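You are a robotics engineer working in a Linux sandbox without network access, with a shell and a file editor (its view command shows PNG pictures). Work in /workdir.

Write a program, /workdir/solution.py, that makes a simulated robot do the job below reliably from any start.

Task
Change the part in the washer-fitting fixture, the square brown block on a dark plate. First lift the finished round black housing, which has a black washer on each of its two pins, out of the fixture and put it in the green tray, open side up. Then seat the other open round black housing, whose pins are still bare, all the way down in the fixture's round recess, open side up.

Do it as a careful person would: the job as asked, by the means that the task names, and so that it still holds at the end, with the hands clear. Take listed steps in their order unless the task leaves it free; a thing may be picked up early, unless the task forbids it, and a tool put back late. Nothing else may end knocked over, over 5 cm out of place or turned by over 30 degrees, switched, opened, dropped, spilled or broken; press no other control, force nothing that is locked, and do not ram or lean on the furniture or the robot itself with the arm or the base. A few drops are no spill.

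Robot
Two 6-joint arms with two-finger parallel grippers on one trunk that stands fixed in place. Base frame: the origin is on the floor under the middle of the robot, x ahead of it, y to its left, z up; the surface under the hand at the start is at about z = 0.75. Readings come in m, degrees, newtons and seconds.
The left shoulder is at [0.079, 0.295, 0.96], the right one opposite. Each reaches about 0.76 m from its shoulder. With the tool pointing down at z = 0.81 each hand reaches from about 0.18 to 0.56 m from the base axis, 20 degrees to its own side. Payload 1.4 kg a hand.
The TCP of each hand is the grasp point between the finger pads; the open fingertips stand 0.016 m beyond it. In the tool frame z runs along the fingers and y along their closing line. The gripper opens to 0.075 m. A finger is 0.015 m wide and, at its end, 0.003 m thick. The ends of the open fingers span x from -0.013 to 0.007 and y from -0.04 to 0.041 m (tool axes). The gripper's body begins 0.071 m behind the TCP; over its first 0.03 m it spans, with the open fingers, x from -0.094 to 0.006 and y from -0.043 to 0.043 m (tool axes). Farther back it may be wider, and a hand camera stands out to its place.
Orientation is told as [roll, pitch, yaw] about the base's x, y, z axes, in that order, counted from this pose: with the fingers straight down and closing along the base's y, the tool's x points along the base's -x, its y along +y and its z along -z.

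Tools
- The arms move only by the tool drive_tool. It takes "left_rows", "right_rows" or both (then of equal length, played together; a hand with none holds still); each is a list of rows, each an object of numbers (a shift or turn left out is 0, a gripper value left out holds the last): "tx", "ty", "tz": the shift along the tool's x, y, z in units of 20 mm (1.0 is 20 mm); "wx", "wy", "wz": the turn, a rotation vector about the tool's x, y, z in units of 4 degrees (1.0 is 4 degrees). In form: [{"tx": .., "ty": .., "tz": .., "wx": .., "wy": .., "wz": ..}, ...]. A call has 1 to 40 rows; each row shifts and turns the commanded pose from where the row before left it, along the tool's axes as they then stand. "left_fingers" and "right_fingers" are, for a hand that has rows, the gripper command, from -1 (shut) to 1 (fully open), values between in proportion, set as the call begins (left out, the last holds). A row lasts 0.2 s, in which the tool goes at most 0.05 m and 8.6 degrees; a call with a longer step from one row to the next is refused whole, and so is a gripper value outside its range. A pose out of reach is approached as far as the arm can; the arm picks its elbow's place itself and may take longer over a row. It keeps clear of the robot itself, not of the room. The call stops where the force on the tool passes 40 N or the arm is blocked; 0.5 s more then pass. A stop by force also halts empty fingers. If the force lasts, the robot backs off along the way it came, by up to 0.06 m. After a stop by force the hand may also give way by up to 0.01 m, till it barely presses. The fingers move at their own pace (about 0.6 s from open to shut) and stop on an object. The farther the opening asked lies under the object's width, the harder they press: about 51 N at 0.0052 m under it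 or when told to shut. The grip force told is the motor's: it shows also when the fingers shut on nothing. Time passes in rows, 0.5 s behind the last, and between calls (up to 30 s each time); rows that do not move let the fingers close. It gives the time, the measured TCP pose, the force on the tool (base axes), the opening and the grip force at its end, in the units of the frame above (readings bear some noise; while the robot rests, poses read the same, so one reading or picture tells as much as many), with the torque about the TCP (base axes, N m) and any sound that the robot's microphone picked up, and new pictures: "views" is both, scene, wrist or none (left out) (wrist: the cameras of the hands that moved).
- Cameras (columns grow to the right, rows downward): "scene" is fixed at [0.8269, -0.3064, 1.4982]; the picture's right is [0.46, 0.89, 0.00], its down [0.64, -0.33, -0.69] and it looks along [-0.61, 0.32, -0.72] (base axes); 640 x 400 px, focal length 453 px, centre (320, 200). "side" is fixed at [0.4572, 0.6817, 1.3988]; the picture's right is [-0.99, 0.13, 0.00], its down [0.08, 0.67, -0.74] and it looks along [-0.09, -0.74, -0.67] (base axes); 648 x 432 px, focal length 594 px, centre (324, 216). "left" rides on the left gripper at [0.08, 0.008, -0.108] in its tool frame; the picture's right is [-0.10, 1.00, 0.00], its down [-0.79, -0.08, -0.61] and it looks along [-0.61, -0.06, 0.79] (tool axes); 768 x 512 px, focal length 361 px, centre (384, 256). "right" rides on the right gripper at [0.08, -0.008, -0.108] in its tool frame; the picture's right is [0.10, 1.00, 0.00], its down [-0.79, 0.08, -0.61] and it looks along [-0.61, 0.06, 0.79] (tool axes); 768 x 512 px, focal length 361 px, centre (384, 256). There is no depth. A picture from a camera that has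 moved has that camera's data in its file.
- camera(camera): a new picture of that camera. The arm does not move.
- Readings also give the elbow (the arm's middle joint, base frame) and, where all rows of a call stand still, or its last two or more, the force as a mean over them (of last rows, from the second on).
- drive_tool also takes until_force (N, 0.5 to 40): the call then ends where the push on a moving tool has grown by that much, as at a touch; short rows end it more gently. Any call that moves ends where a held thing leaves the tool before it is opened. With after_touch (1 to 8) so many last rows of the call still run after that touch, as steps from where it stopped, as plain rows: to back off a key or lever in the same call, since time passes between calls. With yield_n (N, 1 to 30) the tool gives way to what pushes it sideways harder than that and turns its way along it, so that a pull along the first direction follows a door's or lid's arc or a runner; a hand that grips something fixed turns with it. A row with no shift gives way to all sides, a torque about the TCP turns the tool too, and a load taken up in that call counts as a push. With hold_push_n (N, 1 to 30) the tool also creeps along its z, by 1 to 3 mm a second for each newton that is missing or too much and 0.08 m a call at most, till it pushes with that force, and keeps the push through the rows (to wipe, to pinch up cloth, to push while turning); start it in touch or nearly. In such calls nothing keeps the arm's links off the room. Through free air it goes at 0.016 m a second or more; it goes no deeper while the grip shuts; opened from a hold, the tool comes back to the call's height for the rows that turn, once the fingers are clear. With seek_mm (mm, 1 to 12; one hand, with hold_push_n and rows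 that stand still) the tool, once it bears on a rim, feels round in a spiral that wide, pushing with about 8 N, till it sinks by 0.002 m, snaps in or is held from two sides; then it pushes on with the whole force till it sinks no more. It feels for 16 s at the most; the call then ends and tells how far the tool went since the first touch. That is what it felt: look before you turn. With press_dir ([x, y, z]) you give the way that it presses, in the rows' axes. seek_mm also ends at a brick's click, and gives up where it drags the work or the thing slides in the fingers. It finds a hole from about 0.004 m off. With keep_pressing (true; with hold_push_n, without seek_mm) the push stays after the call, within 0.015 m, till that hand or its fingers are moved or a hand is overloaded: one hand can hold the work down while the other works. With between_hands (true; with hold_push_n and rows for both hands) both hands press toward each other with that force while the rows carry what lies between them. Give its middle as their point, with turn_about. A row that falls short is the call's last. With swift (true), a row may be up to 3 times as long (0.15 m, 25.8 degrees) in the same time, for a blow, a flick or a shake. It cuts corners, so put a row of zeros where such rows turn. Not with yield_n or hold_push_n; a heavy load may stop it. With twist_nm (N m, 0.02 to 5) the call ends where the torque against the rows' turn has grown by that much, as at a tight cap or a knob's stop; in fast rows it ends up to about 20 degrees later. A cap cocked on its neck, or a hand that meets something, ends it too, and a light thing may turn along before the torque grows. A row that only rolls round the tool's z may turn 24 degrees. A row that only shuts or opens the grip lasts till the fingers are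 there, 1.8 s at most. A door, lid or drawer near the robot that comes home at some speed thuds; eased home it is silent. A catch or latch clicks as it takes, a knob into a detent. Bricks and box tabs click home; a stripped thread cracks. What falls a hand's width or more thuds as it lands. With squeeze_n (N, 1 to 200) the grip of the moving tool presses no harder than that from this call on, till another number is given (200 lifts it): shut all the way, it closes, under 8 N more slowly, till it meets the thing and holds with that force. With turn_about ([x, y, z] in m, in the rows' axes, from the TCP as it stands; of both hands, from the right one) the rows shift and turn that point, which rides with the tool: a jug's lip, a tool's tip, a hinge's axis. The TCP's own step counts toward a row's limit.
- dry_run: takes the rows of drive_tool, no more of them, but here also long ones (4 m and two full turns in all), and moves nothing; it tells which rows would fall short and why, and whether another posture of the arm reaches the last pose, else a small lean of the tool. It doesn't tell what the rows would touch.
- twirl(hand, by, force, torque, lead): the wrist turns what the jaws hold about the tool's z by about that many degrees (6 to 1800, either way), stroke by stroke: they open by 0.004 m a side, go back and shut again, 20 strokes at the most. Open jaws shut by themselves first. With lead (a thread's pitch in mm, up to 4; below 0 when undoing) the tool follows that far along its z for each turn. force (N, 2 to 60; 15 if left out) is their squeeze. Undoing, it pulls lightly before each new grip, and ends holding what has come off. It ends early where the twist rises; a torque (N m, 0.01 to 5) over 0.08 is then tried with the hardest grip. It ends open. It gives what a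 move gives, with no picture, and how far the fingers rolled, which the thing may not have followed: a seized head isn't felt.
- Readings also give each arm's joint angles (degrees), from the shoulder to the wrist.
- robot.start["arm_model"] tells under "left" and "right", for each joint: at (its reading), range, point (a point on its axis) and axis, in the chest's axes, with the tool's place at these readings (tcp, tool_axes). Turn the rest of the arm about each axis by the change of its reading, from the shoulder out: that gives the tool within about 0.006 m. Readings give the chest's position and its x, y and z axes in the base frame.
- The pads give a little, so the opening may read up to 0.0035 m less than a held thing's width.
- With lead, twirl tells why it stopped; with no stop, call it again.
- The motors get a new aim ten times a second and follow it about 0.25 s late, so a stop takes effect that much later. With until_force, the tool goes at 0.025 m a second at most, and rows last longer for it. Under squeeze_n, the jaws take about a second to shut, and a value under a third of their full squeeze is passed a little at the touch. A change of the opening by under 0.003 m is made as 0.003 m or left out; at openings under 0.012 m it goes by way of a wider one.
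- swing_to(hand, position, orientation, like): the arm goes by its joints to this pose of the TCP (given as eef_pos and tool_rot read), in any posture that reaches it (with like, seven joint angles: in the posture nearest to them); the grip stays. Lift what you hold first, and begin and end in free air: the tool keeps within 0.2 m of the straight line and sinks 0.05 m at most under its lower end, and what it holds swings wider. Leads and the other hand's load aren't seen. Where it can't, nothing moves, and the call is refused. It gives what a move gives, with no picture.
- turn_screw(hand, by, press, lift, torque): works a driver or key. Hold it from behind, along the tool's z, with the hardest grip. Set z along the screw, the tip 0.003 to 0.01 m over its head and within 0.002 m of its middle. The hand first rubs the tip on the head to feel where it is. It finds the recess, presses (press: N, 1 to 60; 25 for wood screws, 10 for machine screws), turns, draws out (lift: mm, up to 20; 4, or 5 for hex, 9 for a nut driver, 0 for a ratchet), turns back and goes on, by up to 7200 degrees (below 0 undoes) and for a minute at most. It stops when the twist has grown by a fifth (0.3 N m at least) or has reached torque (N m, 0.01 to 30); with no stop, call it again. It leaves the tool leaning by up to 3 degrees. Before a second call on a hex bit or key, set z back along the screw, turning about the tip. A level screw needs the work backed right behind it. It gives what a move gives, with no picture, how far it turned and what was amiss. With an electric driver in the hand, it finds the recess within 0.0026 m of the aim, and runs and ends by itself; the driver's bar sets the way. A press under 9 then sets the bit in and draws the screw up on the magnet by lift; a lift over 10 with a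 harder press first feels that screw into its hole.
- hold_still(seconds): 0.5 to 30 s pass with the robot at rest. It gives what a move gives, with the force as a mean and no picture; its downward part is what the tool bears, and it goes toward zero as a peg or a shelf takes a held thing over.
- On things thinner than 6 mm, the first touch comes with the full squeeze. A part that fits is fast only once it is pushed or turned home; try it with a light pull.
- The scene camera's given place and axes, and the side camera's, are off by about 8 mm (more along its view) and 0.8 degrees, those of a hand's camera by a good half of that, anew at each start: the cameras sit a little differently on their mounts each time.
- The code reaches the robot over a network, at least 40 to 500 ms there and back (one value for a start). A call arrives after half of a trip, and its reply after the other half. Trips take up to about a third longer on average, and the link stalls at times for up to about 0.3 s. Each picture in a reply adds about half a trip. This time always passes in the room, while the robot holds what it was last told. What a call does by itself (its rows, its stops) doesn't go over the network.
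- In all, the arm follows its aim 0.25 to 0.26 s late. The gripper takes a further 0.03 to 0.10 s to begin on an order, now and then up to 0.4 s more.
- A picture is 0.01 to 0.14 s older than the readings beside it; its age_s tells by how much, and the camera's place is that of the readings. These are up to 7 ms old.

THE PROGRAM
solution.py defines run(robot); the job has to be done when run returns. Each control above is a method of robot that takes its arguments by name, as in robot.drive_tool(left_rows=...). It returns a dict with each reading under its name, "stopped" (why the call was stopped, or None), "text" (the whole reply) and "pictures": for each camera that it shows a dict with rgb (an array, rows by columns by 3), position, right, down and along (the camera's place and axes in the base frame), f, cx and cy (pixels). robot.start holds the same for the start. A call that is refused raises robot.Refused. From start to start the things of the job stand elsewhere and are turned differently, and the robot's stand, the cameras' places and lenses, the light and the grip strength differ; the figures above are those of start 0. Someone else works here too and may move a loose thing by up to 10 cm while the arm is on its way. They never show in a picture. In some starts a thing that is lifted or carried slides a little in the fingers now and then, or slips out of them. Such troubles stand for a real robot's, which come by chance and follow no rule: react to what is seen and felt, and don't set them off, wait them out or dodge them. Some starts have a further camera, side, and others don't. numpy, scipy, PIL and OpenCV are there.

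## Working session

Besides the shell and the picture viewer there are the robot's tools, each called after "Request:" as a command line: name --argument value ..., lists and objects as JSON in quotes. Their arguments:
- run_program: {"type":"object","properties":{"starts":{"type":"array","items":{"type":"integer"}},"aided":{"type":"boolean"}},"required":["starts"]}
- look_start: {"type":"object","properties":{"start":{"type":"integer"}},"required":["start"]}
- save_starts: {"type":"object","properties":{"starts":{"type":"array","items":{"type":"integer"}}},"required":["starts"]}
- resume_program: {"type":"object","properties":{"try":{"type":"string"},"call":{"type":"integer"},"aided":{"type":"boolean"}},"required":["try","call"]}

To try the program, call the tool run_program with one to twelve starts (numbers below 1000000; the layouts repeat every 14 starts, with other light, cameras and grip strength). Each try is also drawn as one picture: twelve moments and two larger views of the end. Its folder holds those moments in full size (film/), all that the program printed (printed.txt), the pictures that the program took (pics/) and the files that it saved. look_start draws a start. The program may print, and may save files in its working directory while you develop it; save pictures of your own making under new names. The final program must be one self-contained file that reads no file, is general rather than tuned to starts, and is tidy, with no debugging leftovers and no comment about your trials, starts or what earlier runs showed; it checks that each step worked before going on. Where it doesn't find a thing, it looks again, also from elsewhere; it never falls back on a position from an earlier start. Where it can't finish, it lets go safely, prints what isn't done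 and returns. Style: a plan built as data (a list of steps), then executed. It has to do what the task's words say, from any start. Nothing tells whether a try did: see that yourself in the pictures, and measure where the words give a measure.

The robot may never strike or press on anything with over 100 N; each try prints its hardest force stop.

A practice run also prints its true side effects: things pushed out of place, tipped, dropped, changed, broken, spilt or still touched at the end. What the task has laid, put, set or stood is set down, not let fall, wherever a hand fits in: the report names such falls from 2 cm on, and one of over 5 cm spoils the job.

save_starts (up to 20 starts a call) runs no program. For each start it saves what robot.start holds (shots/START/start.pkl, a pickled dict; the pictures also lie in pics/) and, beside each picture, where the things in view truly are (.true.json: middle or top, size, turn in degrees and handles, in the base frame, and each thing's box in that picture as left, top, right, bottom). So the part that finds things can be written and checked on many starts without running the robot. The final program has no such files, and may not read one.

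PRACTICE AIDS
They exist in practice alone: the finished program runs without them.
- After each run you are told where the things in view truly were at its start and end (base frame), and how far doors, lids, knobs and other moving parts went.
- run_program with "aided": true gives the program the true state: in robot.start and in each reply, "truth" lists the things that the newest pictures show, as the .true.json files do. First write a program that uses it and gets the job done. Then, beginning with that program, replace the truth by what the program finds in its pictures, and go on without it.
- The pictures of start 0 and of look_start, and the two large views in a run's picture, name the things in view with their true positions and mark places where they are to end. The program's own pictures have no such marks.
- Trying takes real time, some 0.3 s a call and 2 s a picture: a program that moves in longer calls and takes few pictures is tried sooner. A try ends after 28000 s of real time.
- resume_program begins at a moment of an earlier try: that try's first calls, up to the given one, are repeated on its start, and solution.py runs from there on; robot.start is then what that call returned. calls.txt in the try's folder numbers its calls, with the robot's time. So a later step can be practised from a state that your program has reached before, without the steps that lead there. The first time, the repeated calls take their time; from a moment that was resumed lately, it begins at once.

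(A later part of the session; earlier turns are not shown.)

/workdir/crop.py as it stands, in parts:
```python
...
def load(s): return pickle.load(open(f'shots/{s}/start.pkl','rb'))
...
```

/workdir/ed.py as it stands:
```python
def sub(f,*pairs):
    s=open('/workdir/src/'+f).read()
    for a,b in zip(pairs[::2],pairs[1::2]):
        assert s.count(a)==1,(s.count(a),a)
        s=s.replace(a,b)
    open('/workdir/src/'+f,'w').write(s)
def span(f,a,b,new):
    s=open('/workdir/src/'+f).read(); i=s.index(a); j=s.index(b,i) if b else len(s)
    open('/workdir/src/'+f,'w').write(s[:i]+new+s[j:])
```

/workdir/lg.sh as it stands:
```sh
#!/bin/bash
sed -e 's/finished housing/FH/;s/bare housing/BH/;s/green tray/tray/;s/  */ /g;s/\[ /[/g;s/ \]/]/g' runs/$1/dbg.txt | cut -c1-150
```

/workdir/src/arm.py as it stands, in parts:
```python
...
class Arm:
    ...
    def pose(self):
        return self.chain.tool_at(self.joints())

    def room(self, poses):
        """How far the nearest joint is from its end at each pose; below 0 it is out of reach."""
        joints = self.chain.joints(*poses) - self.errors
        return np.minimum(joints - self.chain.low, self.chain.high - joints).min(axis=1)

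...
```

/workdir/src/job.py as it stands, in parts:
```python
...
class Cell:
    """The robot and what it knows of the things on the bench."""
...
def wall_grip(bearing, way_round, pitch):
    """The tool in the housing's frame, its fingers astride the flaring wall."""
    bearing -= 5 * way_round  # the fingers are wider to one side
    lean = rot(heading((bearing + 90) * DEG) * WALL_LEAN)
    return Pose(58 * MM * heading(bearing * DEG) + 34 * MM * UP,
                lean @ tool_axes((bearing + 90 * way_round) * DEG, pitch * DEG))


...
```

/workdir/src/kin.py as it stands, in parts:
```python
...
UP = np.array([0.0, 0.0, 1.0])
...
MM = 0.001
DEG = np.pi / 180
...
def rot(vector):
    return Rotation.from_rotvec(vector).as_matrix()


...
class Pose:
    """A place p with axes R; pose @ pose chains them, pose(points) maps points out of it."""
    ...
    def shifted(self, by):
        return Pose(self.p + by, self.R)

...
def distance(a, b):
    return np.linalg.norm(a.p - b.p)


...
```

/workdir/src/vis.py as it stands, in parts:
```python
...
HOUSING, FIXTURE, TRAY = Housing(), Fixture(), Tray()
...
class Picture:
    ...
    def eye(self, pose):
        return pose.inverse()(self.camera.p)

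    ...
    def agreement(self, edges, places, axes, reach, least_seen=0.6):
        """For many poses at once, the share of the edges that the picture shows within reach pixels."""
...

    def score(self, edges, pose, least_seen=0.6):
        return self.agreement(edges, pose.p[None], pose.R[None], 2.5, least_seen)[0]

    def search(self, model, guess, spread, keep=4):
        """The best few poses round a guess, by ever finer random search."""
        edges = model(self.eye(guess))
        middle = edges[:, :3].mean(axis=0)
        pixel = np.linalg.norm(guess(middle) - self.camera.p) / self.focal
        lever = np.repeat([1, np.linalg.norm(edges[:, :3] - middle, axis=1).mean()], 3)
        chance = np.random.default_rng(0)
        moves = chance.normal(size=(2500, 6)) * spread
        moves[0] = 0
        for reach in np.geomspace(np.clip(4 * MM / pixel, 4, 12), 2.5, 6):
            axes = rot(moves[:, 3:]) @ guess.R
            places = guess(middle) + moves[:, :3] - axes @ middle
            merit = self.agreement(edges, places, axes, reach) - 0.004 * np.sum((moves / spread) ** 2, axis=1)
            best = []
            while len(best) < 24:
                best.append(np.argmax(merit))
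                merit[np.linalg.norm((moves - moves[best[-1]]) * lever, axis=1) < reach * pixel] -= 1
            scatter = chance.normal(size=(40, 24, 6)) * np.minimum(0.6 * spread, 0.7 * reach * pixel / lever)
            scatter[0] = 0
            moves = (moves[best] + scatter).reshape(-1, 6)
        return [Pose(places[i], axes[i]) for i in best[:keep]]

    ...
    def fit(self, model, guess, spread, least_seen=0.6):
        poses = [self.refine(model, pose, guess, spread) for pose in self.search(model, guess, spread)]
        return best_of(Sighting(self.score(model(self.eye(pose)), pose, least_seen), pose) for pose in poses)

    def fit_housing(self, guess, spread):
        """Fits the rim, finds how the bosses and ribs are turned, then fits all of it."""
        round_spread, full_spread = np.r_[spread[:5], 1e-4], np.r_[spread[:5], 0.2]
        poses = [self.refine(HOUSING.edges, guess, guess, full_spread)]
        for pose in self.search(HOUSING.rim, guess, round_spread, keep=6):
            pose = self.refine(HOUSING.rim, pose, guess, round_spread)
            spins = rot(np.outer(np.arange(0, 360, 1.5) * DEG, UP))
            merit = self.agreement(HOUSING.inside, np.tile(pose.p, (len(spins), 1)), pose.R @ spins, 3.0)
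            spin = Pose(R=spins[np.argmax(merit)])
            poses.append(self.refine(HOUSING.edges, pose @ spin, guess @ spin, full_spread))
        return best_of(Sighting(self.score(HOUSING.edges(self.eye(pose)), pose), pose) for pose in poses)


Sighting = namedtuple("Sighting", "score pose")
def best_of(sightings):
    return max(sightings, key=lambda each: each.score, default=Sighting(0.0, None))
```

```bash
cd /workdir && python3 - <<'E'
from ed import *
span('vis.py','    def score(self','    def search(','''    def score(self, model, pose, least_seen=0.6, reach=2.5):
        """The share of a model's edges that are there; neither its lengthwise nor its crosswise ones may lack."""
        edges = model(self.eye(pose))
        lengthwise = np.abs(edges[:, 3]) > np.abs(edges[:, 4])
        return min(weight * self.agreement(some, pose.p[None], pose.R[None], reach, least_seen)[0]
                   for weight, some in ((1, edges), (2, edges[lengthwise]), (2, edges[~lengthwise])))

''')
sub('vis.py','''        return best_of(Sighting(self.score(model(self.eye(pose)), pose, least_seen), pose) for pose in poses)''',
'''        reach = max(2.5, 1.6 * MM * self.focal / distance(self.camera, guess))
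        return best_of(Sighting(self.score(model, pose, least_seen, reach), pose) for pose in poses)''','self.score(HOUSING.edges(self.eye(pose)), pose)','self.score(HOUSING.edges, pose)')
E
for s in 0 1 2 3 4 5; do echo == $s; ./lg.sh 010_start$s | sed -n '/see fixture/,$p' | grep -E "see fixture|GRIP|TROU" | sed 's/see fixture//;s/tilt [0-9.]* REL/REL/' | cut -c1-105; done
cat > t13.py <<'E'
from dv import *
exec(open('src/arm.py').read()); exec(open('src/job.py').read())
from crop import load
class R: start=load(0)
c=Cell(R); print(c.arms[0].chain.low/DEG,c.arms[0].chain.high/DEG)
for arm in c.arms[:1]:
  for r in (0.16,0.2,0.23,0.26,0.3,0.35,0.42,0.5,0.58,0.64):
    o=''
    for psi in range(0,181,15):
        P=Pose([0.079+r,0.295,0.75],rot(UP*psi*DEG)); best=-99
        for w in (1,-1):
            for p in (-28,-20,-12,-4,6,14):
                T=P@wall_grip(0,w,p); best=max(best,arm.room([T,T.shifted(0.07*UP)]).min()/DEG)
        o+='%5.0f'%best
    print('%.2f'%r,o)
E
python3 t13.py
```

```text
== 0
 0.83 [-4.7 7.4 -2.8] REL [-186.5 179.1 -15.7] 5.0 TRUE -190 185 low 0 tilt 0
GRIP r 58.0 z 34.0 phi -135 lean 24.0 pitch -4.0 room 14 twist -10
TROUBLE the fingers missed the wall of the BH
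GRIP r 58.0 z 34.0 phi 99 lean 24.0 pitch 6.0 room 11 twist 40
 0.94 [1. -4.2 1.1] REL [-6.6 3.1 47.1] 1.8 TRUE -6 3 low 45 tilt 2
 0.97 [1. 1. 1.6] REL [0.4 -0.7 40.6] 0.4 TRUE 1 -1 low 40 tilt 1
 0.93 [-0.4 1.2 0.5] REL [-0.2 -0.9 24.9] 0.1 TRUE 0 -1 low 25 tilt 0
 0.94 [0.8 0.4 -0.2] REL [-0.6 -0.6 25.2] 0.3 TRUE 0 -1 low 25 tilt 0
== 1
 0.78 [-16.4 -3.4 -2.8] REL [-115.6 264. 10.1] 5.4 TRUE -144 268 low 0 tilt 0
GRIP r 58.0 z 34.0 phi -50 lean 24.0 pitch -4.0 room 17 twist 0
 0.80 [-2.1 0.5 1.1] REL [-2.2 -0.8 50.2] 1.0 TRUE -1 -2 low 49 tilt 1
 0.96 [1. -0.2 1.7] REL [-0.4 0.3 40.9] 0.1 TRUE 0 0 low 41 tilt 0
 0.89 [-0.2 0.7 0.1] REL [-0.4 3.8 36.8] 2.1 TRUE 0 2 low 34 tilt 2
 0.96 [0.9 0.4 1.3] REL [-1.2 2. 52.9] 1.3 TRUE -1 1 low 52 tilt 2
 0.85 [-0.5 -0.6 1.] REL [0.7 -0. 40.4] 0.4 TRUE 1 -1 low 41 tilt 0
 0.89 [-0.7 -0.5 0.8] REL [1.5 1.1 25.2] 0.6 TRUE 1 1 low 25 tilt 1
 0.93 [-0.6 -1.7 -0.3] REL [0.6 1.4 25.3] 0.5 TRUE 2 1 low 25 tilt 0
== 2
 0.98 [-22.6 -9.4 4.9] REL [-178.5 221.7 2.7] 1.6 TRUE -203 212 low 0 tilt 0
GRIP r 58.0 z 34.0 phi 99 lean 24.0 pitch -20.0 room 18 twist 70
 0.75 [0.1 -4.2 1.4] REL [-0.2 4.9 51.] 1.3 TRUE 1 4 low 49 tilt 1
 0.89 [1.1 -0. 2.8] REL [-1. -0. 37.2] 0.2 TRUE 0 0 low 37 tilt 0
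 0.83 [-0.5 1.3 0.9] REL [-0.6 -0.7 25.4] 0.3 TRUE 1 -1 low 25 tilt 0
 0.99 [0.8 -0.1 -0.5] REL [-0.5 -0.3 25.5] 0.4 TRUE 1 -1 low 25 tilt 0
== 3
 0.91 [-5.3 7. 3.2] REL [-162. 249.4 0.4] 1.1 TRUE -166 258 low 0 tilt 0
GRIP r 58.0 z 34.0 phi -40 lean 24.0 pitch -12.0 room 25 twist 110
TROUBLE the BH is no longer where it was
GRIP r 58.0 z 34.0 phi -40 lean 24.0 pitch -12.0 room 29 twist 100
 0.82 [2.3 -10. 3.3] REL [-7.3 12.4 44.7] 1.9 TRUE -6 12 low 40 tilt 3
 0.96 [0.3 0.4 4.9] REL [-2. 0.6 36.5] 1.3 TRUE -2 0 low 35 tilt 1
 0.97 [0.5 1.1 3.9] REL [-6.2 2. 36.9] 1.0 TRUE -6 2 low 36 tilt 1
 0.95 [-0.3 -0.9 5.1] REL [-1.8 2.7 37.] 0.5 TRUE -2 3 low 36 tilt 1
 0.96 [-0.2 -0.3 4.9] REL [-2.3 2.8 37.8] 0.7 TRUE -3 3 low 37 tilt 1
 0.97 [-0.6 -0.1 3.9] REL [-0.1 0.6 25.] 0.2 TRUE -1 1 low 25 tilt 0
 1.00 [1. -1.2 -0.2] REL [-0.7 0.7 25.3] 0.5 TRUE 0 1 low 25 tilt 0
== 4
 0.99 [-7. 1.4 5.9] REL [-161.6 218.5 2.8] 2.1 TRUE -172 224 low 0 tilt 0
GRIP r 58.0 z 34.0 phi -40 lean 24.0 pitch -12.0 room 13 twist 10
 0.98 [0.1 -7.5 0.5] REL [-0.5 9. 52.5] 1.3 TRUE 0 9 low 51 tilt 1
 0.98 [-0. -0.5 1.] REL [-1.6 0.9 35.5] 0.5 TRUE -1 1 low 35 tilt 1
 0.97 [0.4 0.5 0.6] REL [0.6 0.7 40.9] 0.8 TRUE 1 1 low 40 tilt 1
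 0.95 [0.3 1.4 -0.2] REL [-1.6 -1.3 25.4] 0.7 TRUE -1 0 low 25 tilt 1
 0.99 [1.8 0.4 -0.] REL [-1.6 -0.8 25.] 0.1 TRUE -1 0 low 25 tilt 0
== 5
 0.98 [-11.9 11. 0.7] REL [-170.7 231.8 -4.1] 0.8 TRUE -179 242 low 0 tilt 0
GRIP r 58.0 z 34.0 phi -135 lean 24.0 pitch -20.0 room 23 twist -40
TROUBLE the BH is no longer where it was
GRIP r 58.0 z 34.0 phi -135 lean 24.0 pitch -20.0 room 24 twist -50
 0.82 [3.7 -0.5 2.3] REL [-6.9 1.4 46.5] 1.3 TRUE -6 2 low 46 tilt 1
 0.82 [1.1 1.6 2.8] REL [-2.5 -0.5 39.2] 0.4 TRUE -2 0 low 40 tilt 1
 0.83 [0.1 0. 2.8] REL [-0.6 0.6 40.8] 0.3 TRUE 0 1 low 41 tilt 1
 0.83 [-0.4 -0.4 0.8] REL [-0.6 0.9 24.8] 0.2 TRUE 0 1 low 25 tilt 0
 0.98 [1.4 -1.5 -0.1] REL [-1. 1.2 25.1] 0.2 TRUE 0 1 low 25 tilt 0
[-148.  -88.   24.  -88.    2. -118.] [173. 118. 138.  88. 178. 118.]
0.16    19   20   19   21   19   18   12    5   -3  -12  -21  -31  -37
0.20    15   20   23   23   21   22   22   14    5   -5  -16  -27  -33
0.23    11   17   26   25   26   23   22   21   11    0  -11  -22  -29
0.26     7   14   24   29   30   29   27   26   18    6   -6  -17  -24
0.30    -1    8   19   32   33   31   29   30   27   15    2   -9  -16
0.35   -99   -4   11   27   39   36   33   31   31   27   14    2   -5
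0.42   -99  -99  -99   12   33   46   43   41   38   37   32   18   11
0.50   -99  -99  -99  -99  -99   28   51   53   50   49   48   41   31
0.58   -99  -99  -99  -99  -99  -99  -99   32   48   52   54   43   32
0.64   -99  -99  -99  -99  -99  -99  -99  -99   10   28   33   28   23
```

```bash
cd /workdir && cat mk.sh && wc -l src/*.py && cat src/kin.py src/vis.py
```

```text
#!/bin/bash
cd /workdir
if [ "$1" = final ]; then cat src/kin.py src/vis.py src/arm.py src/job.py | grep -v '# DEV$' > solution.py
else cat src/kin.py src/vis.py src/arm.py src/job.py src/dev.py $1 > solution.py; fi
python3 -c "import ast;ast.parse(open('solution.py').read())" && wc -l solution.py
  181 src/arm.py
   40 src/dev.py
   32 src/e1.py
   23 src/e2.py
   53 src/e3.py
   52 src/e4.py
   25 src/e5.py
   33 src/explib.py
  353 src/job.py
  129 src/kin.py
  319 src/vis.py
 1240 total
import copy
import itertools
from collections import namedtuple
from contextlib import suppress
from functools import partial

import cv2
import numpy as np
from scipy import ndimage
from scipy.spatial.transform import Rotation

UP = np.array([0.0, 0.0, 1.0])
FINGERS_DOWN = np.diag([-1.0, 1.0, -1.0])
MM = 0.001
DEG = np.pi / 180
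BENCH = 0.75


# ---------------------------------------------------------------- geometry

def rot(vector):
    return Rotation.from_rotvec(vector).as_matrix()


def rotvec(matrix):
    return Rotation.from_matrix(matrix).as_rotvec()


def unit(vectors):
    return vectors / np.maximum(np.linalg.norm(vectors, axis=-1, keepdims=True), 1e-12)


def dot(a, b):
    return np.sum(a * b, axis=-1)


def heading(angle):
    angle = np.asarray(angle, float)
    return np.stack([np.cos(angle), np.sin(angle), np.zeros_like(angle)], axis=-1)


def angle_about(axis, a, b):
    return np.arctan2(dot(axis, np.cross(a, b)), dot(a, b) - dot(a, axis) * dot(b, axis))


def angle_between(a, b):
    return np.arctan2(np.linalg.norm(np.cross(a, b), axis=-1), dot(a, b))


def turn_onto(a, b):
    """The shortest rotation that takes direction a to direction b."""
    return rot(unit(np.cross(a, b)) * angle_between(a, b))


def tool_axes(yaw, pitch):
    return rot(np.multiply.outer(yaw, UP)) @ rot(np.multiply.outer(pitch, [0, 1, 0])) @ FINGERS_DOWN


class Pose:
    """A place p with axes R; pose @ pose chains them, pose(points) maps points out of it."""

    def __init__(self, p=(0, 0, 0), R=np.eye(3)):
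        self.p, self.R = np.array(p, float), np.array(R, float)

    def __call__(self, points):
        return np.asarray(points) @ self.R.T + self.p

    def __matmul__(self, other):
        return Pose(self(other.p), self.R @ other.R)

    def inverse(self):
        return Pose(-self.p @ self.R, self.R.T)

    def shifted(self, by):
        return Pose(self.p + by, self.R)

    def tilt(self):
        return angle_between(self.R[:, 2], UP)

    def yaw(self):
        return np.arctan2(self.R[1, 0] - self.R[0, 1], self.R[0, 0] + self.R[1, 1])


def distance(a, b):
    return np.linalg.norm(a.p - b.p)


class Chain:
    """Closed-form kinematics of an arm: a swivel, three parallel hinges and a two-joint wrist."""

    def __init__(self, start, side):
        model = start["arm_model"][side]
        chest = Pose(start["chest position"], np.transpose(start["chest axes"]))
        used = [i for i, axis in enumerate(model["axis"]) if np.linalg.norm(axis) > 0.5]
        self.at = np.radians(model["at"])[used]
        self.low, self.high = np.radians(model["range"])[used].T
        self.low[2], self.high[2] = 24 * DEG, 138 * DEG  # neither stretched out nor folded on itself
        self.point = chest(np.array(model["point"])[used])
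        self.axis = unit(np.array(model["axis"])[used] @ chest.R.T)
        self.tool = chest @ Pose(model["tcp"], np.transpose(model["tool_axes"]))
        self.wrist = self.point[5] + self.axis[5] * dot(self.point[4] - self.point[5], self.axis[5])

    def joints(self, *poses):
        """A row of joint angles for each tool pose."""
        point, axis, hinge = self.point, self.axis, self.axis[1]
        turn = np.array([each.R for each in poses]) @ self.tool.R.T
        wrist = np.array([each.p for each in poses]) + turn @ (self.wrist - self.tool.p) - point[0]
        swivel = angle_about(axis[0], self.wrist - point[0], wrist)
        back = rot(-swivel[:, None] * axis[0])
        turn, wrist = back @ turn, point[0] + dot(back, wrist[:, None])
        sixth = turn @ axis[5]
        fifth = unit(np.cross(hinge, sixth)) * np.sign(dot(np.cross(hinge, axis[5]), axis[4]))
        hinges = angle_about(hinge, axis[4], fifth)
        bent = rot(hinges[:, None] * hinge)
        span = wrist + bent @ (point[3] - self.wrist) - point[1]
        upper, fore = point[2] - point[1], point[3] - point[2]
        cosine = (dot(span, span) - upper @ upper - fore @ fore) / 2 / np.sqrt(upper @ upper * (fore @ fore))
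        rest = angle_about(hinge, upper, fore)
        elbow = np.sign(rest) * np.arccos(np.clip(cosine, -1, 1)) - rest
        shoulder = angle_about(hinge, upper + rot(elbow[:, None] * hinge) @ fore, span)
        return self.at + np.stack([swivel, shoulder, np.where(cosine > 1, -np.pi, elbow),
                                   hinges - shoulder - elbow, angle_about(fifth, bent @ axis[5], sixth),
                                   angle_about(sixth, fifth, turn @ axis[4])], axis=1)

    def tool_at(self, joints):
        pose = self.tool
        for point, axis, turn in list(zip(self.point, self.axis, joints - self.at))[::-1]:
            pose = Pose(point, rot(axis * turn)) @ pose.shifted(-point)
        return pose


# ---------------------------------------------------------------- what the things look like
# An edge is a row of point, direction and tone. Seen from above, the tone is lower on its left.

GREY, WARMTH = 0, 1


def edges_of(points, directions, tone=GREY):
    return np.column_stack([points, directions, np.full(len(points), tone)])


def flipped(edges):
    return edges * [1, 1, 1, -1, -1, -1, 1]


def placed(edges, pose):
    return np.column_stack([pose(edges[:, :3]), edges[:, 3:6] @ pose.R.T, edges[:, 6]])


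def polyline(corners, step, tone=GREY):
    parts = []
    for a, b in zip(corners, corners[1:]):
        count = max(1, round(np.linalg.norm(b - a) / step))
        points = a + np.outer((np.arange(count) + 0.5) / count, b - a)
        parts.append(edges_of(points, np.tile(unit(b - a), (count, 1)), tone))
    return np.vstack(parts)


def circle(centre, radius, count):
    outward = heading(np.arange(count) * 2 * np.pi / count)
    return edges_of(centre + radius * outward, np.cross(UP, outward))


def bright_bar(a, b, width):
    side = unit(np.cross(UP, b - a)) * width / 2
    return np.vstack([polyline([a + side, b + side], 4 * MM), polyline([b - side, a - side], 4 * MM)])


def rounded_rectangle(length, width, radius, tone):
    inner = np.array([length / 2 - radius, width / 2 - radius, 0])
    corners = [inner * np.sign(heading((quarter + 45) * DEG)) + radius * heading((quarter + angle) * DEG)
               for quarter in (0, 90, 180, 270) for angle in (0, 30, 60, 90)]
    return polyline(corners + corners[:1], 5 * MM, tone)


def prism_outline(base, height, eye):
    """The silhouette of an upright prism as it appears from eye."""
    facing = dot(np.cross(base[:, 3:6], UP), eye - base[:, :3]) > 0
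    parts = [base + np.outer(~facing, [0, 0, height, 0, 0, 0, 0])]
    for i in np.flatnonzero(facing != np.roll(facing, 1)):
        ends = [base[i, :3], base[i, :3] + height * UP]
        parts.append(polyline(ends[::-1] if facing[i] else ends, 7 * MM, base[i, 6]))
    return np.vstack(parts)


def is_dark(red, green, blue):
    return np.maximum(red, green) < 0.5


def is_green(red, green, blue):
    return (green > 1.25 * red) & (blue > red) & (green > blue)


class Housing:
    """A shallow bowl on a round foot. Its frame lies in the middle of the foot's underside."""
    BOSSES = MM * np.array([[-28.9, 20.2, 35, 10], [21.1, 20.8, 35, 9.9], [-28.5, -4.6, 34.4, 7.3],
                            [27.3, 2.3, 39.1, 7.2], [-8.6, 12.9, 34.2, 9.5]])  # middle of the top, radius
    RIBS = [(0, 163.5), (0, 126.4), (1, 62.7), (1, 26.7), (2, -152.7), (2, 171.2), (3, 22.7), (3, -13.1)]
    CLIPS = [149.4, 99.5, 47.7, -100.1]

    def __init__(self):
        parts = [flipped(circle(boss[:3], boss[3], 14)) for boss in self.BOSSES]
        level = 31.6 * MM * UP
        for index, bearing in self.RIBS:
            boss, end = self.BOSSES[index], 55.4 * MM * heading(bearing * DEG) + level
            begin = boss[:3] * [1, 1, 0] + level
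            along = unit(end - begin)
            parts.append(bright_bar(begin + (boss[3] + 2 * MM) * along, end - 4 * MM * along, 1.4 * MM))
        for bearing in self.CLIPS:
            middle, along = 53.5 * MM * heading(bearing * DEG) + level, heading((bearing + 90) * DEG)
            parts.append(bright_bar(middle - 6 * MM * along, middle + 6 * MM * along, 2.4 * MM))
        self.inside = np.vstack(parts)
        self.hull = np.vstack([circle(height * MM * UP, radius * MM, 24)[:, :3]
                               for radius, height in ((40, 0), (56, 16), (62, 25), (62, 36), (30, 50))])

    def rim(self, eye, count=60):
        outer = circle(31.8 * MM * UP, 60.7 * MM, count)
        stands_out = unit(np.cross(outer[:, 3:6], eye - outer[:, :3]))[:, 2] > -0.55
        return np.vstack([outer[stands_out], circle(34.2 * MM * UP, 56.2 * MM, count)])

    def edges(self, eye):
        return np.vstack([self.rim(eye, 90), self.inside])


class Fixture:
    """The brown block on its plate. Its frame lies on the bench under the middle of the recess."""
    SEAT, TOP = 25 * MM, 37 * MM
    AIM, PLAY = 1.2 * MM, 3.5 * MM  # how far from the middle a housing may be to go in, and to count as in

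    def __init__(self):
        corners = [[80.7, -72.5], [80.6, 79.6], [-76, 72.8], [-74.2, -86.9], [19, -86.9]]
        self.plate = polyline(MM * np.c_[corners, np.full(5, 3.2)], 5 * MM)
        self.block = placed(rounded_rectangle(97.1 * MM, 92.9 * MM, 8.2 * MM, WARMTH),
                            Pose(MM * np.array([2.7, -2.1, 5.3]), rot(2 * DEG * UP)))

    def edges(self, eye):
        points = self.plate[:, :3]
        sight = points + np.multiply.outer(np.linspace(0, self.TOP / eye[2], 8), eye - points)
        in_view = np.abs(sight[..., :2]).max(axis=2).min(axis=0) > 52 * MM
        return np.vstack([self.plate[in_view], flipped(prism_outline(self.block, 32.1 * MM, eye))])


class Tray:
    """The green tray. Its frame lies on the bench under its middle."""
    SEAT, TOP = 4 * MM, 40 * MM
    AIM, PLAY = 4 * MM, 25 * MM

    def __init__(self):
        self.base = placed(rounded_rectangle(159.3 * MM, 159.3 * MM, 9.4 * MM, WARMTH), Pose(3.5 * MM * UP))
        self.rim = placed(rounded_rectangle(154.2 * MM, 154.2 * MM, 8.1 * MM, GREY), Pose(38.5 * MM * UP))

    def edges(self, eye):
        return np.vstack([prism_outline(self.base, 33 * MM, eye), self.rim])


HOUSING, FIXTURE, TRAY = Housing(), Fixture(), Tray()

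FINGER = MM * np.array([[-35.6, 0, -27.1], [-27.8, 0, -14.8], [-14.7, 0, 5.3], [-5, 0, 15.3], [0, 0, 16.3],
                        [6.5, 0, 16], [6.5, 2.7, 16], [6.5, 4.6, 5.7], [6.5, 8.1, -11.7],
                        [6.5, 21.5, -43.8], [6.5, 24.4, -55.7]])
PALM = MM * np.array([[7, -75, -53], [7, 75, -53], [7, 75, -110], [7, -75, -110]])


def finger_outlines(opening):
    one = FINGER + [0, opening / 2, 0]
    return one[::-1], one * [1, -1, 1]


# ---------------------------------------------------------------- pictures

GOOD_FIT = 0.58  # the share of a thing's edges that a picture has to show


def doubt(sideways, height, tilt, yaw):
    """How far off a pose may be, from mm and degrees."""
    return np.array([sideways * MM, sideways * MM, height * MM, tilt * DEG, tilt * DEG, yaw * DEG])


def stated_camera(shot):
    axes = np.transpose([shot["right"], shot["down"], shot["along"]])
    return Pose(shot["position"], Rotation.from_matrix(axes).as_matrix())


class Picture:
    """A picture with its camera's pose, to which edge models are fitted."""
    SECTORS = 12

    def __init__(self, shot, camera=None):
        self.rgb = np.asarray(shot["rgb"], np.float32)
        self.camera = camera or stated_camera(shot)
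        self.focal, self.centre = shot["f"], np.array([shot["cx"], shot["cy"]]) - 0.5
        self.clear = np.zeros(self.rgb.shape[:2], np.uint8)
        self.clear[3:-3, 3:-3] = 1
        red, green, blue = cv2.split(cv2.GaussianBlur(self.rgb, (0, 0), 0.8))
        warmth = np.log((red + 15) / np.sqrt((green + 15) * (blue + 15)))
        tones = 7 * np.sqrt((red + green + blue) / 3 + 8), 30 * cv2.GaussianBlur(warmth, (0, 0), 0.7)
        self.slopes = [np.dstack([cv2.Sobel(tone, -1, 1, 0), cv2.Sobel(tone, -1, 0, 1)]) / 8 for tone in tones]
        self.distances = np.array([self.edge_distances(slope) for slope in self.slopes])

    def edge_distances(self, slope):
        """For each direction of the gradient, how far each pixel is from such an edge."""
        across, down = cv2.split((slope * 100).astype(np.int16))
        rows, columns = np.nonzero(cv2.Canny(across, down, 100, 190, L2gradient=True))
        sector = np.arctan2(down[rows, columns], across[rows, columns]) * self.SECTORS / (2 * np.pi)
        blank = np.ones((self.SECTORS, *across.shape), np.uint8)
        for nearest in (np.floor(sector), np.ceil(sector)):
            blank[nearest.astype(int) % self.SECTORS, rows, columns] = 0
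        return [cv2.distanceTransform(each, cv2.DIST_L2, 3) for each in blank]

    def project(self, points):
        local = (points - self.camera.p) @ self.camera.R
        return self.focal * local[..., :2] / np.maximum(local[..., 2:], 5 * MM) + self.centre

    def without(self, *bodies):
        """The same picture with the convex hulls of these sets of points left out."""
        other = copy.copy(self)
        other.clear = self.clear.copy()
        for points in bodies:
            outline = cv2.convexHull(np.round(self.project(points)).astype(np.int32))
            cv2.fillConvexPoly(other.clear, outline, 0)
            cv2.polylines(other.clear, [outline], True, 0, 7)
        return other

    def spots(self, has_colour):
        """Places on the bench over which the picture mostly has a colour, taken relative to the bench's own."""
        x, y = np.meshgrid(np.arange(0.14, 0.72, 5 * MM), np.arange(-0.58, 0.58, 5 * MM))
        places = np.dstack([x, y, np.full_like(x, BENCH)])
        pixels = self.project(places + 30 * MM * UP).astype(np.float32)
        seen = cv2.remap(self.clear, pixels, None, cv2.INTER_NEAREST) > 0
        if not seen.any():
            return
        view = cv2.remap(self.rgb, pixels, None, cv2.INTER_LINEAR) + 5
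        bench = np.median(view[seen & (view[..., 0] >= np.median(view[seen, 0]))], axis=0)
        coloured = (has_colour(*cv2.split(view / bench)) & seen).astype(float)
        merit = ndimage.gaussian_filter(coloured, 7, mode="constant")
        merit[ndimage.uniform_filter(coloured, 17, mode="constant") < 0.65] = 0
        while merit.any():
            place = places.reshape(-1, 3)[merit.argmax()]
            merit[np.linalg.norm(places - place, axis=2) < 45 * MM] = 0
            yield place

    def at_height(self, pose, height):
        """Slides a pose along the line of sight to a height."""
        ray = pose.p - self.camera.p
        return pose.shifted(ray * (height - pose.p[2]) / ray[2])

    def eye(self, pose):
        return pose.inverse()(self.camera.p)

    def trace(self, points, directions):
        """Edges as pixels, with their normals and whether they are in plain view."""
        pixels = self.project(points)
        along = unit(self.project(points + MM * directions) - pixels)
        index = np.clip(np.round(pixels), 0, np.array(self.clear.shape[::-1]) - 1).astype(int)
        return pixels, along[..., ::-1] * [-1, 1], index, self.clear[index[..., 1], index[..., 0]] > 0

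    def agreement(self, edges, places, axes, reach, least_seen=0.6):
        """For many poses at once, the share of the edges that the picture shows within reach pixels."""
        turned = np.swapaxes(axes, 1, 2)
        _, normals, index, seen = self.trace(edges[:, :3] @ turned + places[:, None], edges[:, 3:6] @ turned)
        sector = np.round(np.arctan2(normals[..., 1], normals[..., 0]) * self.SECTORS / (2 * np.pi)).astype(int)
        away = self.distances[edges[:, 6].astype(int), sector % self.SECTORS, index[..., 1], index[..., 0]]
        hits = np.maximum(0, 1 - (np.minimum(away, reach) / reach) ** 2) * seen
        return hits.sum(axis=1) / np.maximum(seen.sum(axis=1), least_seen * len(edges))

    def score(self, model, pose, least_seen=0.6, reach=2.5):
        """The share of a model's edges that are there; neither its lengthwise nor its crosswise ones may lack."""
        edges = model(self.eye(pose))
        lengthwise = np.abs(edges[:, 3]) > np.abs(edges[:, 4])
        return min(weight * self.agreement(some, pose.p[None], pose.R[None], reach, least_seen)[0]
                   for weight, some in ((1, edges), (2, edges[lengthwise]), (2, edges[~lengthwise])))

    def search(self, model, guess, spread, keep=4):
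        """The best few poses round a guess, by ever finer random search."""
        edges = model(self.eye(guess))
        middle = edges[:, :3].mean(axis=0)
        pixel = np.linalg.norm(guess(middle) - self.camera.p) / self.focal
        lever = np.repeat([1, np.linalg.norm(edges[:, :3] - middle, axis=1).mean()], 3)
        chance = np.random.default_rng(0)
        moves = chance.normal(size=(2500, 6)) * spread
        moves[0] = 0
        for reach in np.geomspace(np.clip(4 * MM / pixel, 4, 12), 2.5, 6):
            axes = rot(moves[:, 3:]) @ guess.R
            places = guess(middle) + moves[:, :3] - axes @ middle
            merit = self.agreement(edges, places, axes, reach) - 0.004 * np.sum((moves / spread) ** 2, axis=1)
            best = []
            while len(best) < 24:
                best.append(np.argmax(merit))
                merit[np.linalg.norm((moves - moves[best[-1]]) * lever, axis=1) < reach * pixel] -= 1
            scatter = chance.normal(size=(40, 24, 6)) * np.minimum(0.6 * spread, 0.7 * reach * pixel / lever)
            scatter[0] = 0
            moves = (moves[best] + scatter).reshape(-1, 6)
        return [Pose(places[i], axes[i]) for i in best[:keep]]

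    def refine(self, model, pose, guess, spread):
        """Draws a pose onto the nearest edges, held loosely to the guess."""
        for reach in (5, 4, 3, 2, 2, 2):
            edges = model(self.eye(pose))
            middle = edges[:, :3].mean(axis=0)
            points, pivot = pose(edges[:, :3]), pose(middle)
            pixels, normals, _, seen = self.trace(points, edges[:, 3:6] @ pose.R.T)
            gaps, trust = self.nearest_edges(pixels, normals, edges[:, 6].astype(int), reach)
            motions = [*np.eye(3), *(np.cross(axis, points - pivot) for axis in np.eye(3))]
            rates = np.stack([dot(self.project(points + 1e-5 * m) - pixels, normals) * 1e5 for m in motions], axis=1)
            pull = np.r_[guess(middle) - pivot, rotvec(guess.R @ pose.R.T)] / spread ** 2
            move = np.zeros(6)
            for _ in range(4):
                weights = seen * trust / (1 + ((gaps - rates @ move) / (0.3 * reach)) ** 2) / (0.5 * reach) ** 2
                move = np.linalg.solve((rates.T * weights) @ rates + np.diag(spread ** -2),
                                       (rates.T * weights) @ gaps + pull)
            axes = rot(move[3:]) @ pose.R
            pose = Pose(pivot + move[:3] - axes @ middle, axes)
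        return pose

    def nearest_edges(self, pixels, normals, tones, reach):
        """How far along each normal the best edge lies, and how clear it is."""
        offsets = np.arange(-reach - 0.25, reach + 0.3, 0.25)
        where = (pixels[:, None] + normals[:, None] * offsets[:, None]).astype(np.float32)
        slopes = np.array([cv2.remap(slope, where, None, cv2.INTER_CUBIC) for slope in self.slopes])
        rise = dot(slopes[tones, np.arange(len(tones))], normals[:, None])
        inner = rise[:, 1:-1]
        peaks = (inner > 1) & (inner >= rise[:, :-2]) & (inner >= rise[:, 2:])
        merit = peaks * np.sqrt(np.abs(inner)) * np.exp(-(offsets[1:-1] / reach) ** 2)
        return offsets[1:-1][merit.argmax(axis=1)], np.minimum(merit.max(axis=1) / 1.5, 1)

    def fit(self, model, guess, spread, least_seen=0.6):
        poses = [self.refine(model, pose, guess, spread) for pose in self.search(model, guess, spread)]
        reach = max(2.5, 1.6 * MM * self.focal / distance(self.camera, guess))
        return best_of(Sighting(self.score(model, pose, least_seen, reach), pose) for pose in poses)

    def fit_housing(self, guess, spread):
        """Fits the rim, finds how the bosses and ribs are turned, then fits all of it."""
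        round_spread, full_spread = np.r_[spread[:5], 1e-4], np.r_[spread[:5], 0.2]
        poses = [self.refine(HOUSING.edges, guess, guess, full_spread)]
        for pose in self.search(HOUSING.rim, guess, round_spread, keep=6):
            pose = self.refine(HOUSING.rim, pose, guess, round_spread)
            spins = rot(np.outer(np.arange(0, 360, 1.5) * DEG, UP))
            merit = self.agreement(HOUSING.inside, np.tile(pose.p, (len(spins), 1)), pose.R @ spins, 3.0)
            spin = Pose(R=spins[np.argmax(merit)])
            poses.append(self.refine(HOUSING.edges, pose @ spin, guess @ spin, full_spread))
        return best_of(Sighting(self.score(HOUSING.edges, pose), pose) for pose in poses)


Sighting = namedtuple("Sighting", "score pose")


def best_of(sightings):
    return max(sightings, key=lambda each: each.score, default=Sighting(0.0, None))
```

```bash
cd /workdir && cat src/arm.py src/dev.py; cat ed.py lg.sh sf.py
```

```text
# ---------------------------------------------------------------- the arms

ROW_KEYS = ("tx", "ty", "tz", "wx", "wy", "wz")
WIDE_OPEN = 75 * MM
FRICTION = DEG * np.array([0.19, 0.64, 0.38, 0.3, 0.25, 0.2])  # how far each joint trails its command
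MOST_SAG = 1.2 * DEG
JOINT_ERRORS = DEG * np.array([0.01, 1.5, 2, 3, 3, 1])  # how far a joint may stand off its reading
TRAVEL_HEIGHT = BENCH + 0.13  # an empty hand passes over the work here


class Trouble(Exception):
    """A step didn't work out."""


def wrapped(angle):
    return (angle + np.pi) % (2 * np.pi) - np.pi


class Arm:
    """One arm and its camera. Its joints truly stand off their readings by errors that its pictures tell."""

    def __init__(self, robot, side, readings):
        self.robot, self.side, self.readings = robot, side, readings
        self.chain = Chain(robot.start, side)
        self.errors, self.error_doubt = np.zeros(6), np.diag(JOINT_ERRORS ** 2)
        self.aim, self.aim_is_known = self.read_pose(), True
        self.shot = robot.start["pictures"][side]
        self.stated_mount = self.aim.inverse() @ stated_camera(self.shot)
        self.mount, self.mount_score = self.stated_mount, GOOD_FIT
        shoulder = self.chain.point[0]
        outward = np.sign(shoulder[1]) * 10 * DEG
        self.parking = Pose(np.r_[shoulder[:2], BENCH + 0.22] + 0.22 * heading(outward), tool_axes(outward, -10 * DEG))

    def reading(self, name):
        return self.readings[f"{self.side}_{name}"]

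    def read_pose(self):
        turn = Rotation.from_euler("xyz", self.reading("tool_rot"), degrees=True).as_matrix()
        return Pose(self.reading("eef_pos"), turn @ FINGERS_DOWN)

    def joints(self):
        return self.chain.joints(self.read_pose())[0] + self.errors

    def pose(self):
        return self.chain.tool_at(self.joints())

    def room(self, poses):
        """How far the nearest joint is from its end at each pose; below 0 it is out of reach."""
        joints = self.chain.joints(*poses) - self.errors
        return np.minimum(joints - self.chain.low, self.chain.high - joints).min(axis=1)

    def bearing(self, place):
        x, y, _ = place - self.chain.point[0]
        return np.arctan2(y, x)

    def way(self, begin, end, step):
        """Poses along an arc round the shoulder; a level load stays level on it."""
        def numbers(pose):
            bearing, upright = self.bearing(pose.p), pose.R @ FINGERS_DOWN
            yaw = Pose(R=upright).yaw()
            return np.r_[bearing, np.linalg.norm((pose.p - foot)[:2]), pose.p[2],
                         wrapped(yaw - bearing), rotvec(rot(-yaw * UP) @ upright)]
        foot = self.chain.point[0] * [1, 1, 0]
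        a, b = numbers(begin), numbers(end)
        change = b - a
        length = np.linalg.norm(change[:3] * [max(a[1], b[1]), 1, 1])
        turn = np.linalg.norm(np.r_[change[0] + change[3], change[4:]])
        count = int(max(length / step, turn / min(6 * DEG, step / 0.2))) + 1
        return [Pose(foot + n[1] * heading(n[0]) + n[2] * UP, rot((n[0] + n[3]) * UP) @ rot(n[4:]) @ FINGERS_DOWN)
                for n in np.linspace(a, b, count + 1)[1:]]

    def drive(self, poses, opening=None):
        """Plays commanded poses; the fingers start for an opening at the same time."""
        fingers = {} if opening is None else {f"{self.side}_fingers": 2 * opening / WIDE_OPEN - 1}
        for first in range(0, len(poses), 40):
            aims = [self.aim] + poses[first:first + 40]
            steps = [a.inverse() @ b for a, b in zip(aims, aims[1:])]
            rows = [dict(zip(ROW_KEYS, np.r_[each.p / (20 * MM), rotvec(each.R) / (4 * DEG)].tolist()))
                    for each in steps]
            reply = self.robot.drive_tool(**{f"{self.side}_rows": rows}, **fingers)
            self.readings.update(reply)
            self.aim, self.shot = aims[-1], None
            LOG.append(('aim', self.side, self.aim.p, self.aim.R, len(self.robot.log) - 1))  # DEV
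            if reply["stopped"] or "out of reach" in reply["text"]:
                self.aim, self.aim_is_known = self.read_pose(), False
                raise Trouble(f"the {self.side} arm stopped short ({reply['stopped'] or 'out of reach'})")

    def move(self, goal, step=7 * MM, opening=None, most_sag=MOST_SAG):
        """Goes to a pose. Each joint's command leads by what its friction and the load hold it back."""
        path = self.chain.joints(self.pose(), *self.way(self.pose(), goal, step)) - self.errors
        lead = np.clip(self.chain.joints(self.aim)[0] - path[0], -FRICTION - most_sag, FRICTION + most_sag)
        aims = []
        for before, after in zip(path, path[1:]):
            needed = np.where(after > before, np.maximum(lead, FRICTION), np.minimum(lead, -FRICTION))
            lead += np.minimum(np.abs(after - before) / (0.2 * DEG), 1) * (needed - lead)
            aims.append(self.chain.tool_at(after + lead))
        self.drive(aims, opening)

    def settle(self, goal, tolerance, step=7 * MM):
        for _ in range(3):
            self.move(goal, step)
            if distance(goal, self.pose()) < tolerance:
                return

    def travel(self, goal, opening=None):
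        """Takes the empty hand up and over the work to a pose in free air."""
        lacking = TRAVEL_HEIGHT - self.pose().p[2]
        if lacking > 15 * MM:
            self.move(self.pose().shifted(lacking * UP), 15 * MM)
        self.move(goal, 25 * MM, opening, most_sag=0)
        if not self.aim_is_known:
            missed_by = self.joints() - self.chain.joints(goal)[0]
            self.aim, self.aim_is_known = self.chain.tool_at(self.chain.joints(self.aim)[0] + missed_by), True
            self.move(goal, 15 * MM)

    def relax(self):
        self.drive([self.read_pose()] * 2)

    def set_fingers(self, opening):
        self.drive([self.aim] * 4, opening)

    def holds(self):
        return 1 * MM < self.reading("grip_width") < 10 * MM

    def hand_outlines(self):
        return [self.pose()(each) for each in (PALM, *finger_outlines(self.reading("grip_width")))]

    def whole_picture(self):
        self.shot = self.shot or self.robot.camera(camera=self.side)["pictures"][self.side]
        return Picture(self.shot, self.pose() @ self.mount)

    def picture(self):
        return self.whole_picture().without(*self.hand_outlines())

    def calibrate(self):
        """Finds where the camera sits on the hand, from the outline of the open fingers."""
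        picture = self.whole_picture()
        edges = np.vstack([polyline(each, 2.5 * MM) for each in finger_outlines(self.reading("grip_width"))])
        stated = picture.camera @ self.stated_mount.inverse()
        score, tool = picture.fit(lambda eye: edges, stated, doubt(5, 5, 0.5, 0.5))
        dbg('calibrate %.2f' % score, (stated.inverse() @ tool).p / MM, rotvec(stated.R.T @ tool.R) / DEG)  # DEV
        if score > self.mount_score:
            self.mount, self.mount_score = tool.inverse() @ picture.camera, score

    def learn_from(self, seen, height):
        """Updates the joint errors from a thing known to stand level at a height; gives its corrected pose."""
        from_tool = self.pose().inverse() @ seen

        def misfit(joints):
            pose = self.chain.tool_at(joints) @ from_tool
            return np.r_[(pose.p[2] - height) / (2 * MM), pose.R[:2, 2] / (0.4 * DEG)]

        now = misfit(self.joints())
        rates = np.transpose([(misfit(self.joints() + 1e-5 * each) - now) * 1e5 for each in np.eye(6)])
        weights = np.linalg.inv(rates @ self.error_doubt @ rates.T + np.eye(3))
        if now @ weights @ now < 50:
            gain = self.error_doubt @ rates.T @ weights
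            self.errors = self.errors - gain @ now
            self.error_doubt = self.error_doubt - gain @ rates @ self.error_doubt + np.diag(0.08 * JOINT_ERRORS) ** 2
        dbg('   learn', now, 'chi %.1f' % (now @ weights @ now), self.errors / DEG, misfit(self.joints()))  # DEV
        return self.pose() @ from_tool

    def look_at(self, place, height=0.13):
        """Holds the open hand over a place, so that the fingers don't hide it from the camera."""
        bearing = self.bearing(place)
        views = [Pose(place + height * UP + 0.2 * pitch * heading(bearing), tool_axes(bearing, pitch))
                 for pitch in DEG * np.array([-10, -20, 0, -30, 10, -40, 20])]
        view = views[np.argmax(np.minimum(self.room(views), 10 * DEG))]
        self.travel(view, WIDE_OPEN)
        if self.reading("grip_width") < WIDE_OPEN - 0.5 * MM:
            self.set_fingers(WIDE_OPEN)
        self.calibrate()

    def is_parked(self):
        return distance(self.pose(), self.parking) < 40 * MM

    def park(self):
        if not self.is_parked():
            self.travel(self.parking)


import pickle
np.set_printoptions(precision=1,suppress=True,linewidth=200)
LOG = []
class Spy:
    def __init__(s, robot):
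        s.r = robot; s.start = robot.start; s.Refused = robot.Refused; s.log = [("start", robot.start)]; s.T = {}; s.keep(robot.start)
    def keep(s, rep):
        s.T.update({t['name']: t for t in rep.get('truth', []) if not (t['name']=='pass tray' and 'top' in t)})
    def camera(s, **kw):
        rep = s.r.camera(**kw); s.keep(rep)
        s.log.append(('cam', {**{k: v for k, v in s.log[-1][1].items() if k != 'pictures'}, **rep})); return rep
    def dry_run(s, **kw): return s.r.dry_run(**kw)
    def drive_tool(s, **kw):
        rep = s.r.drive_tool(**kw); s.keep(rep); s.log.append(('drive', rep)); h = 'left' if 'left_rows' in kw else 'right'
        dbg('  #%d' % (len(s.log)-1), h[0], 't', rep['t'], np.array(rep[h+'_eef_pos'])*1000, rep[h+'_tool_rot'], 'F', rep[h + "_force"], 'w', rep[h+'_grip_width'], rep[h+'_grasp_force'], rep['stopped'] or '', *[l for l in rep['text'].split('\n') if not l.startswith(('left_','right_','chest','t:')) and 'allow a turn' not in l])
        return rep
    def save(s):
        pickle.dump(s.log, open("log.pkl", "wb")); pickle.dump(LOG, open("notes.pkl", "wb"))
def dbg(*a):
    print(*a, file=open('dbg.txt', 'a'))

def show_grip(t):
    o=unit(t.p*[1,1,0]); y=t.R[:,1]*np.sign(t.R[:,1]@o)
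    return 'r %.1f z %.1f phi %.0f lean %.1f pitch %.1f'%(1000*np.hypot(*t.p[:2]),1000*t.p[2],np.arctan2(t.p[1],t.p[0])/DEG,-np.arcsin(y[2])/DEG,np.arctan2(t.R[2,0],-t.R[2,2])/DEG)
def true_of(tr):
    T=tr.arm.robot.T
    try:
        h=T['empty round housing' if tr.housing.name[0]=='b' else 'fully fitted round housing']; g=T['brown nest']['top'] if tr.holder.name[0]=='f' else T['pass tray']['centre']
        return 'TRUE %.0f %.0f low %.0f tilt %d'%(1000*(h['centre'][0]-g[0]),1000*(h['centre'][1]-g[1]),1000*h['foot_top_z'][0]-750,h['tilt'])
    except KeyError: return ''
def note(arm,kind,pose,score):
    c=(arm.pose()@arm.mount).inverse()@pose
    LOG.append(('fit',arm.side,c.p,c.R,max(i for i,(t,r) in enumerate(arm.robot.log) if arm.side in (r.get('pictures') or {})),kind,score))
_run = run
def run(robot):
    e = Spy(robot)
    try: _run(e)
    finally: e.save()
def sub(f,*pairs):
    s=open('/workdir/src/'+f).read()
    for a,b in zip(pairs[::2],pairs[1::2]):
        assert s.count(a)==1,(s.count(a),a)
        s=s.replace(a,b)
    open('/workdir/src/'+f,'w').write(s)
def span(f,a,b,new):
    s=open('/workdir/src/'+f).read(); i=s.index(a); j=s.index(b,i) if b else len(s)
    open('/workdir/src/'+f,'w').write(s[:i]+new+s[j:])
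#!/bin/bash
sed -e 's/finished housing/FH/;s/bare housing/BH/;s/green tray/tray/;s/  */ /g;s/\[ /[/g;s/ \]/]/g' runs/$1/dbg.txt | cut -c1-150
# sf.py run cols size idx...  : draws the program's own fits
from dv import *
import sys
ims=[]
for a in sys.argv[3:]:
    if '_' in a: L=LL(a); N=pickle.load(open(f'runs/{a}/notes.pkl','rb')); continue
    i=int(a); F={n[5]:n for n in N if n[0]=='fit' and n[4]==i and n[5]!='guess'}; P=L[i][1]['pictures']
    if not F: ims.append(cv2.resize((255*(list(P.values())[0]['rgb'][...,::-1]/255.)**0.6).astype(np.uint8),(int(sys.argv[2]),)*2)); continue
    pic=Picture(P[list(F.values())[0][1]],Pose())
    ims.append(draw(pic,[({'h':HOUSING,'g':TRAY,'f':FIXTURE}[k].edges,Pose(n[2],n[3])) for k,n in F.items()],int(sys.argv[2]),txt=a+' '+' '.join('%.2f'%n[6] for n in F.values())))
mont(ims,int(sys.argv[1]),int(sys.argv[2]),'v/a.png')
```

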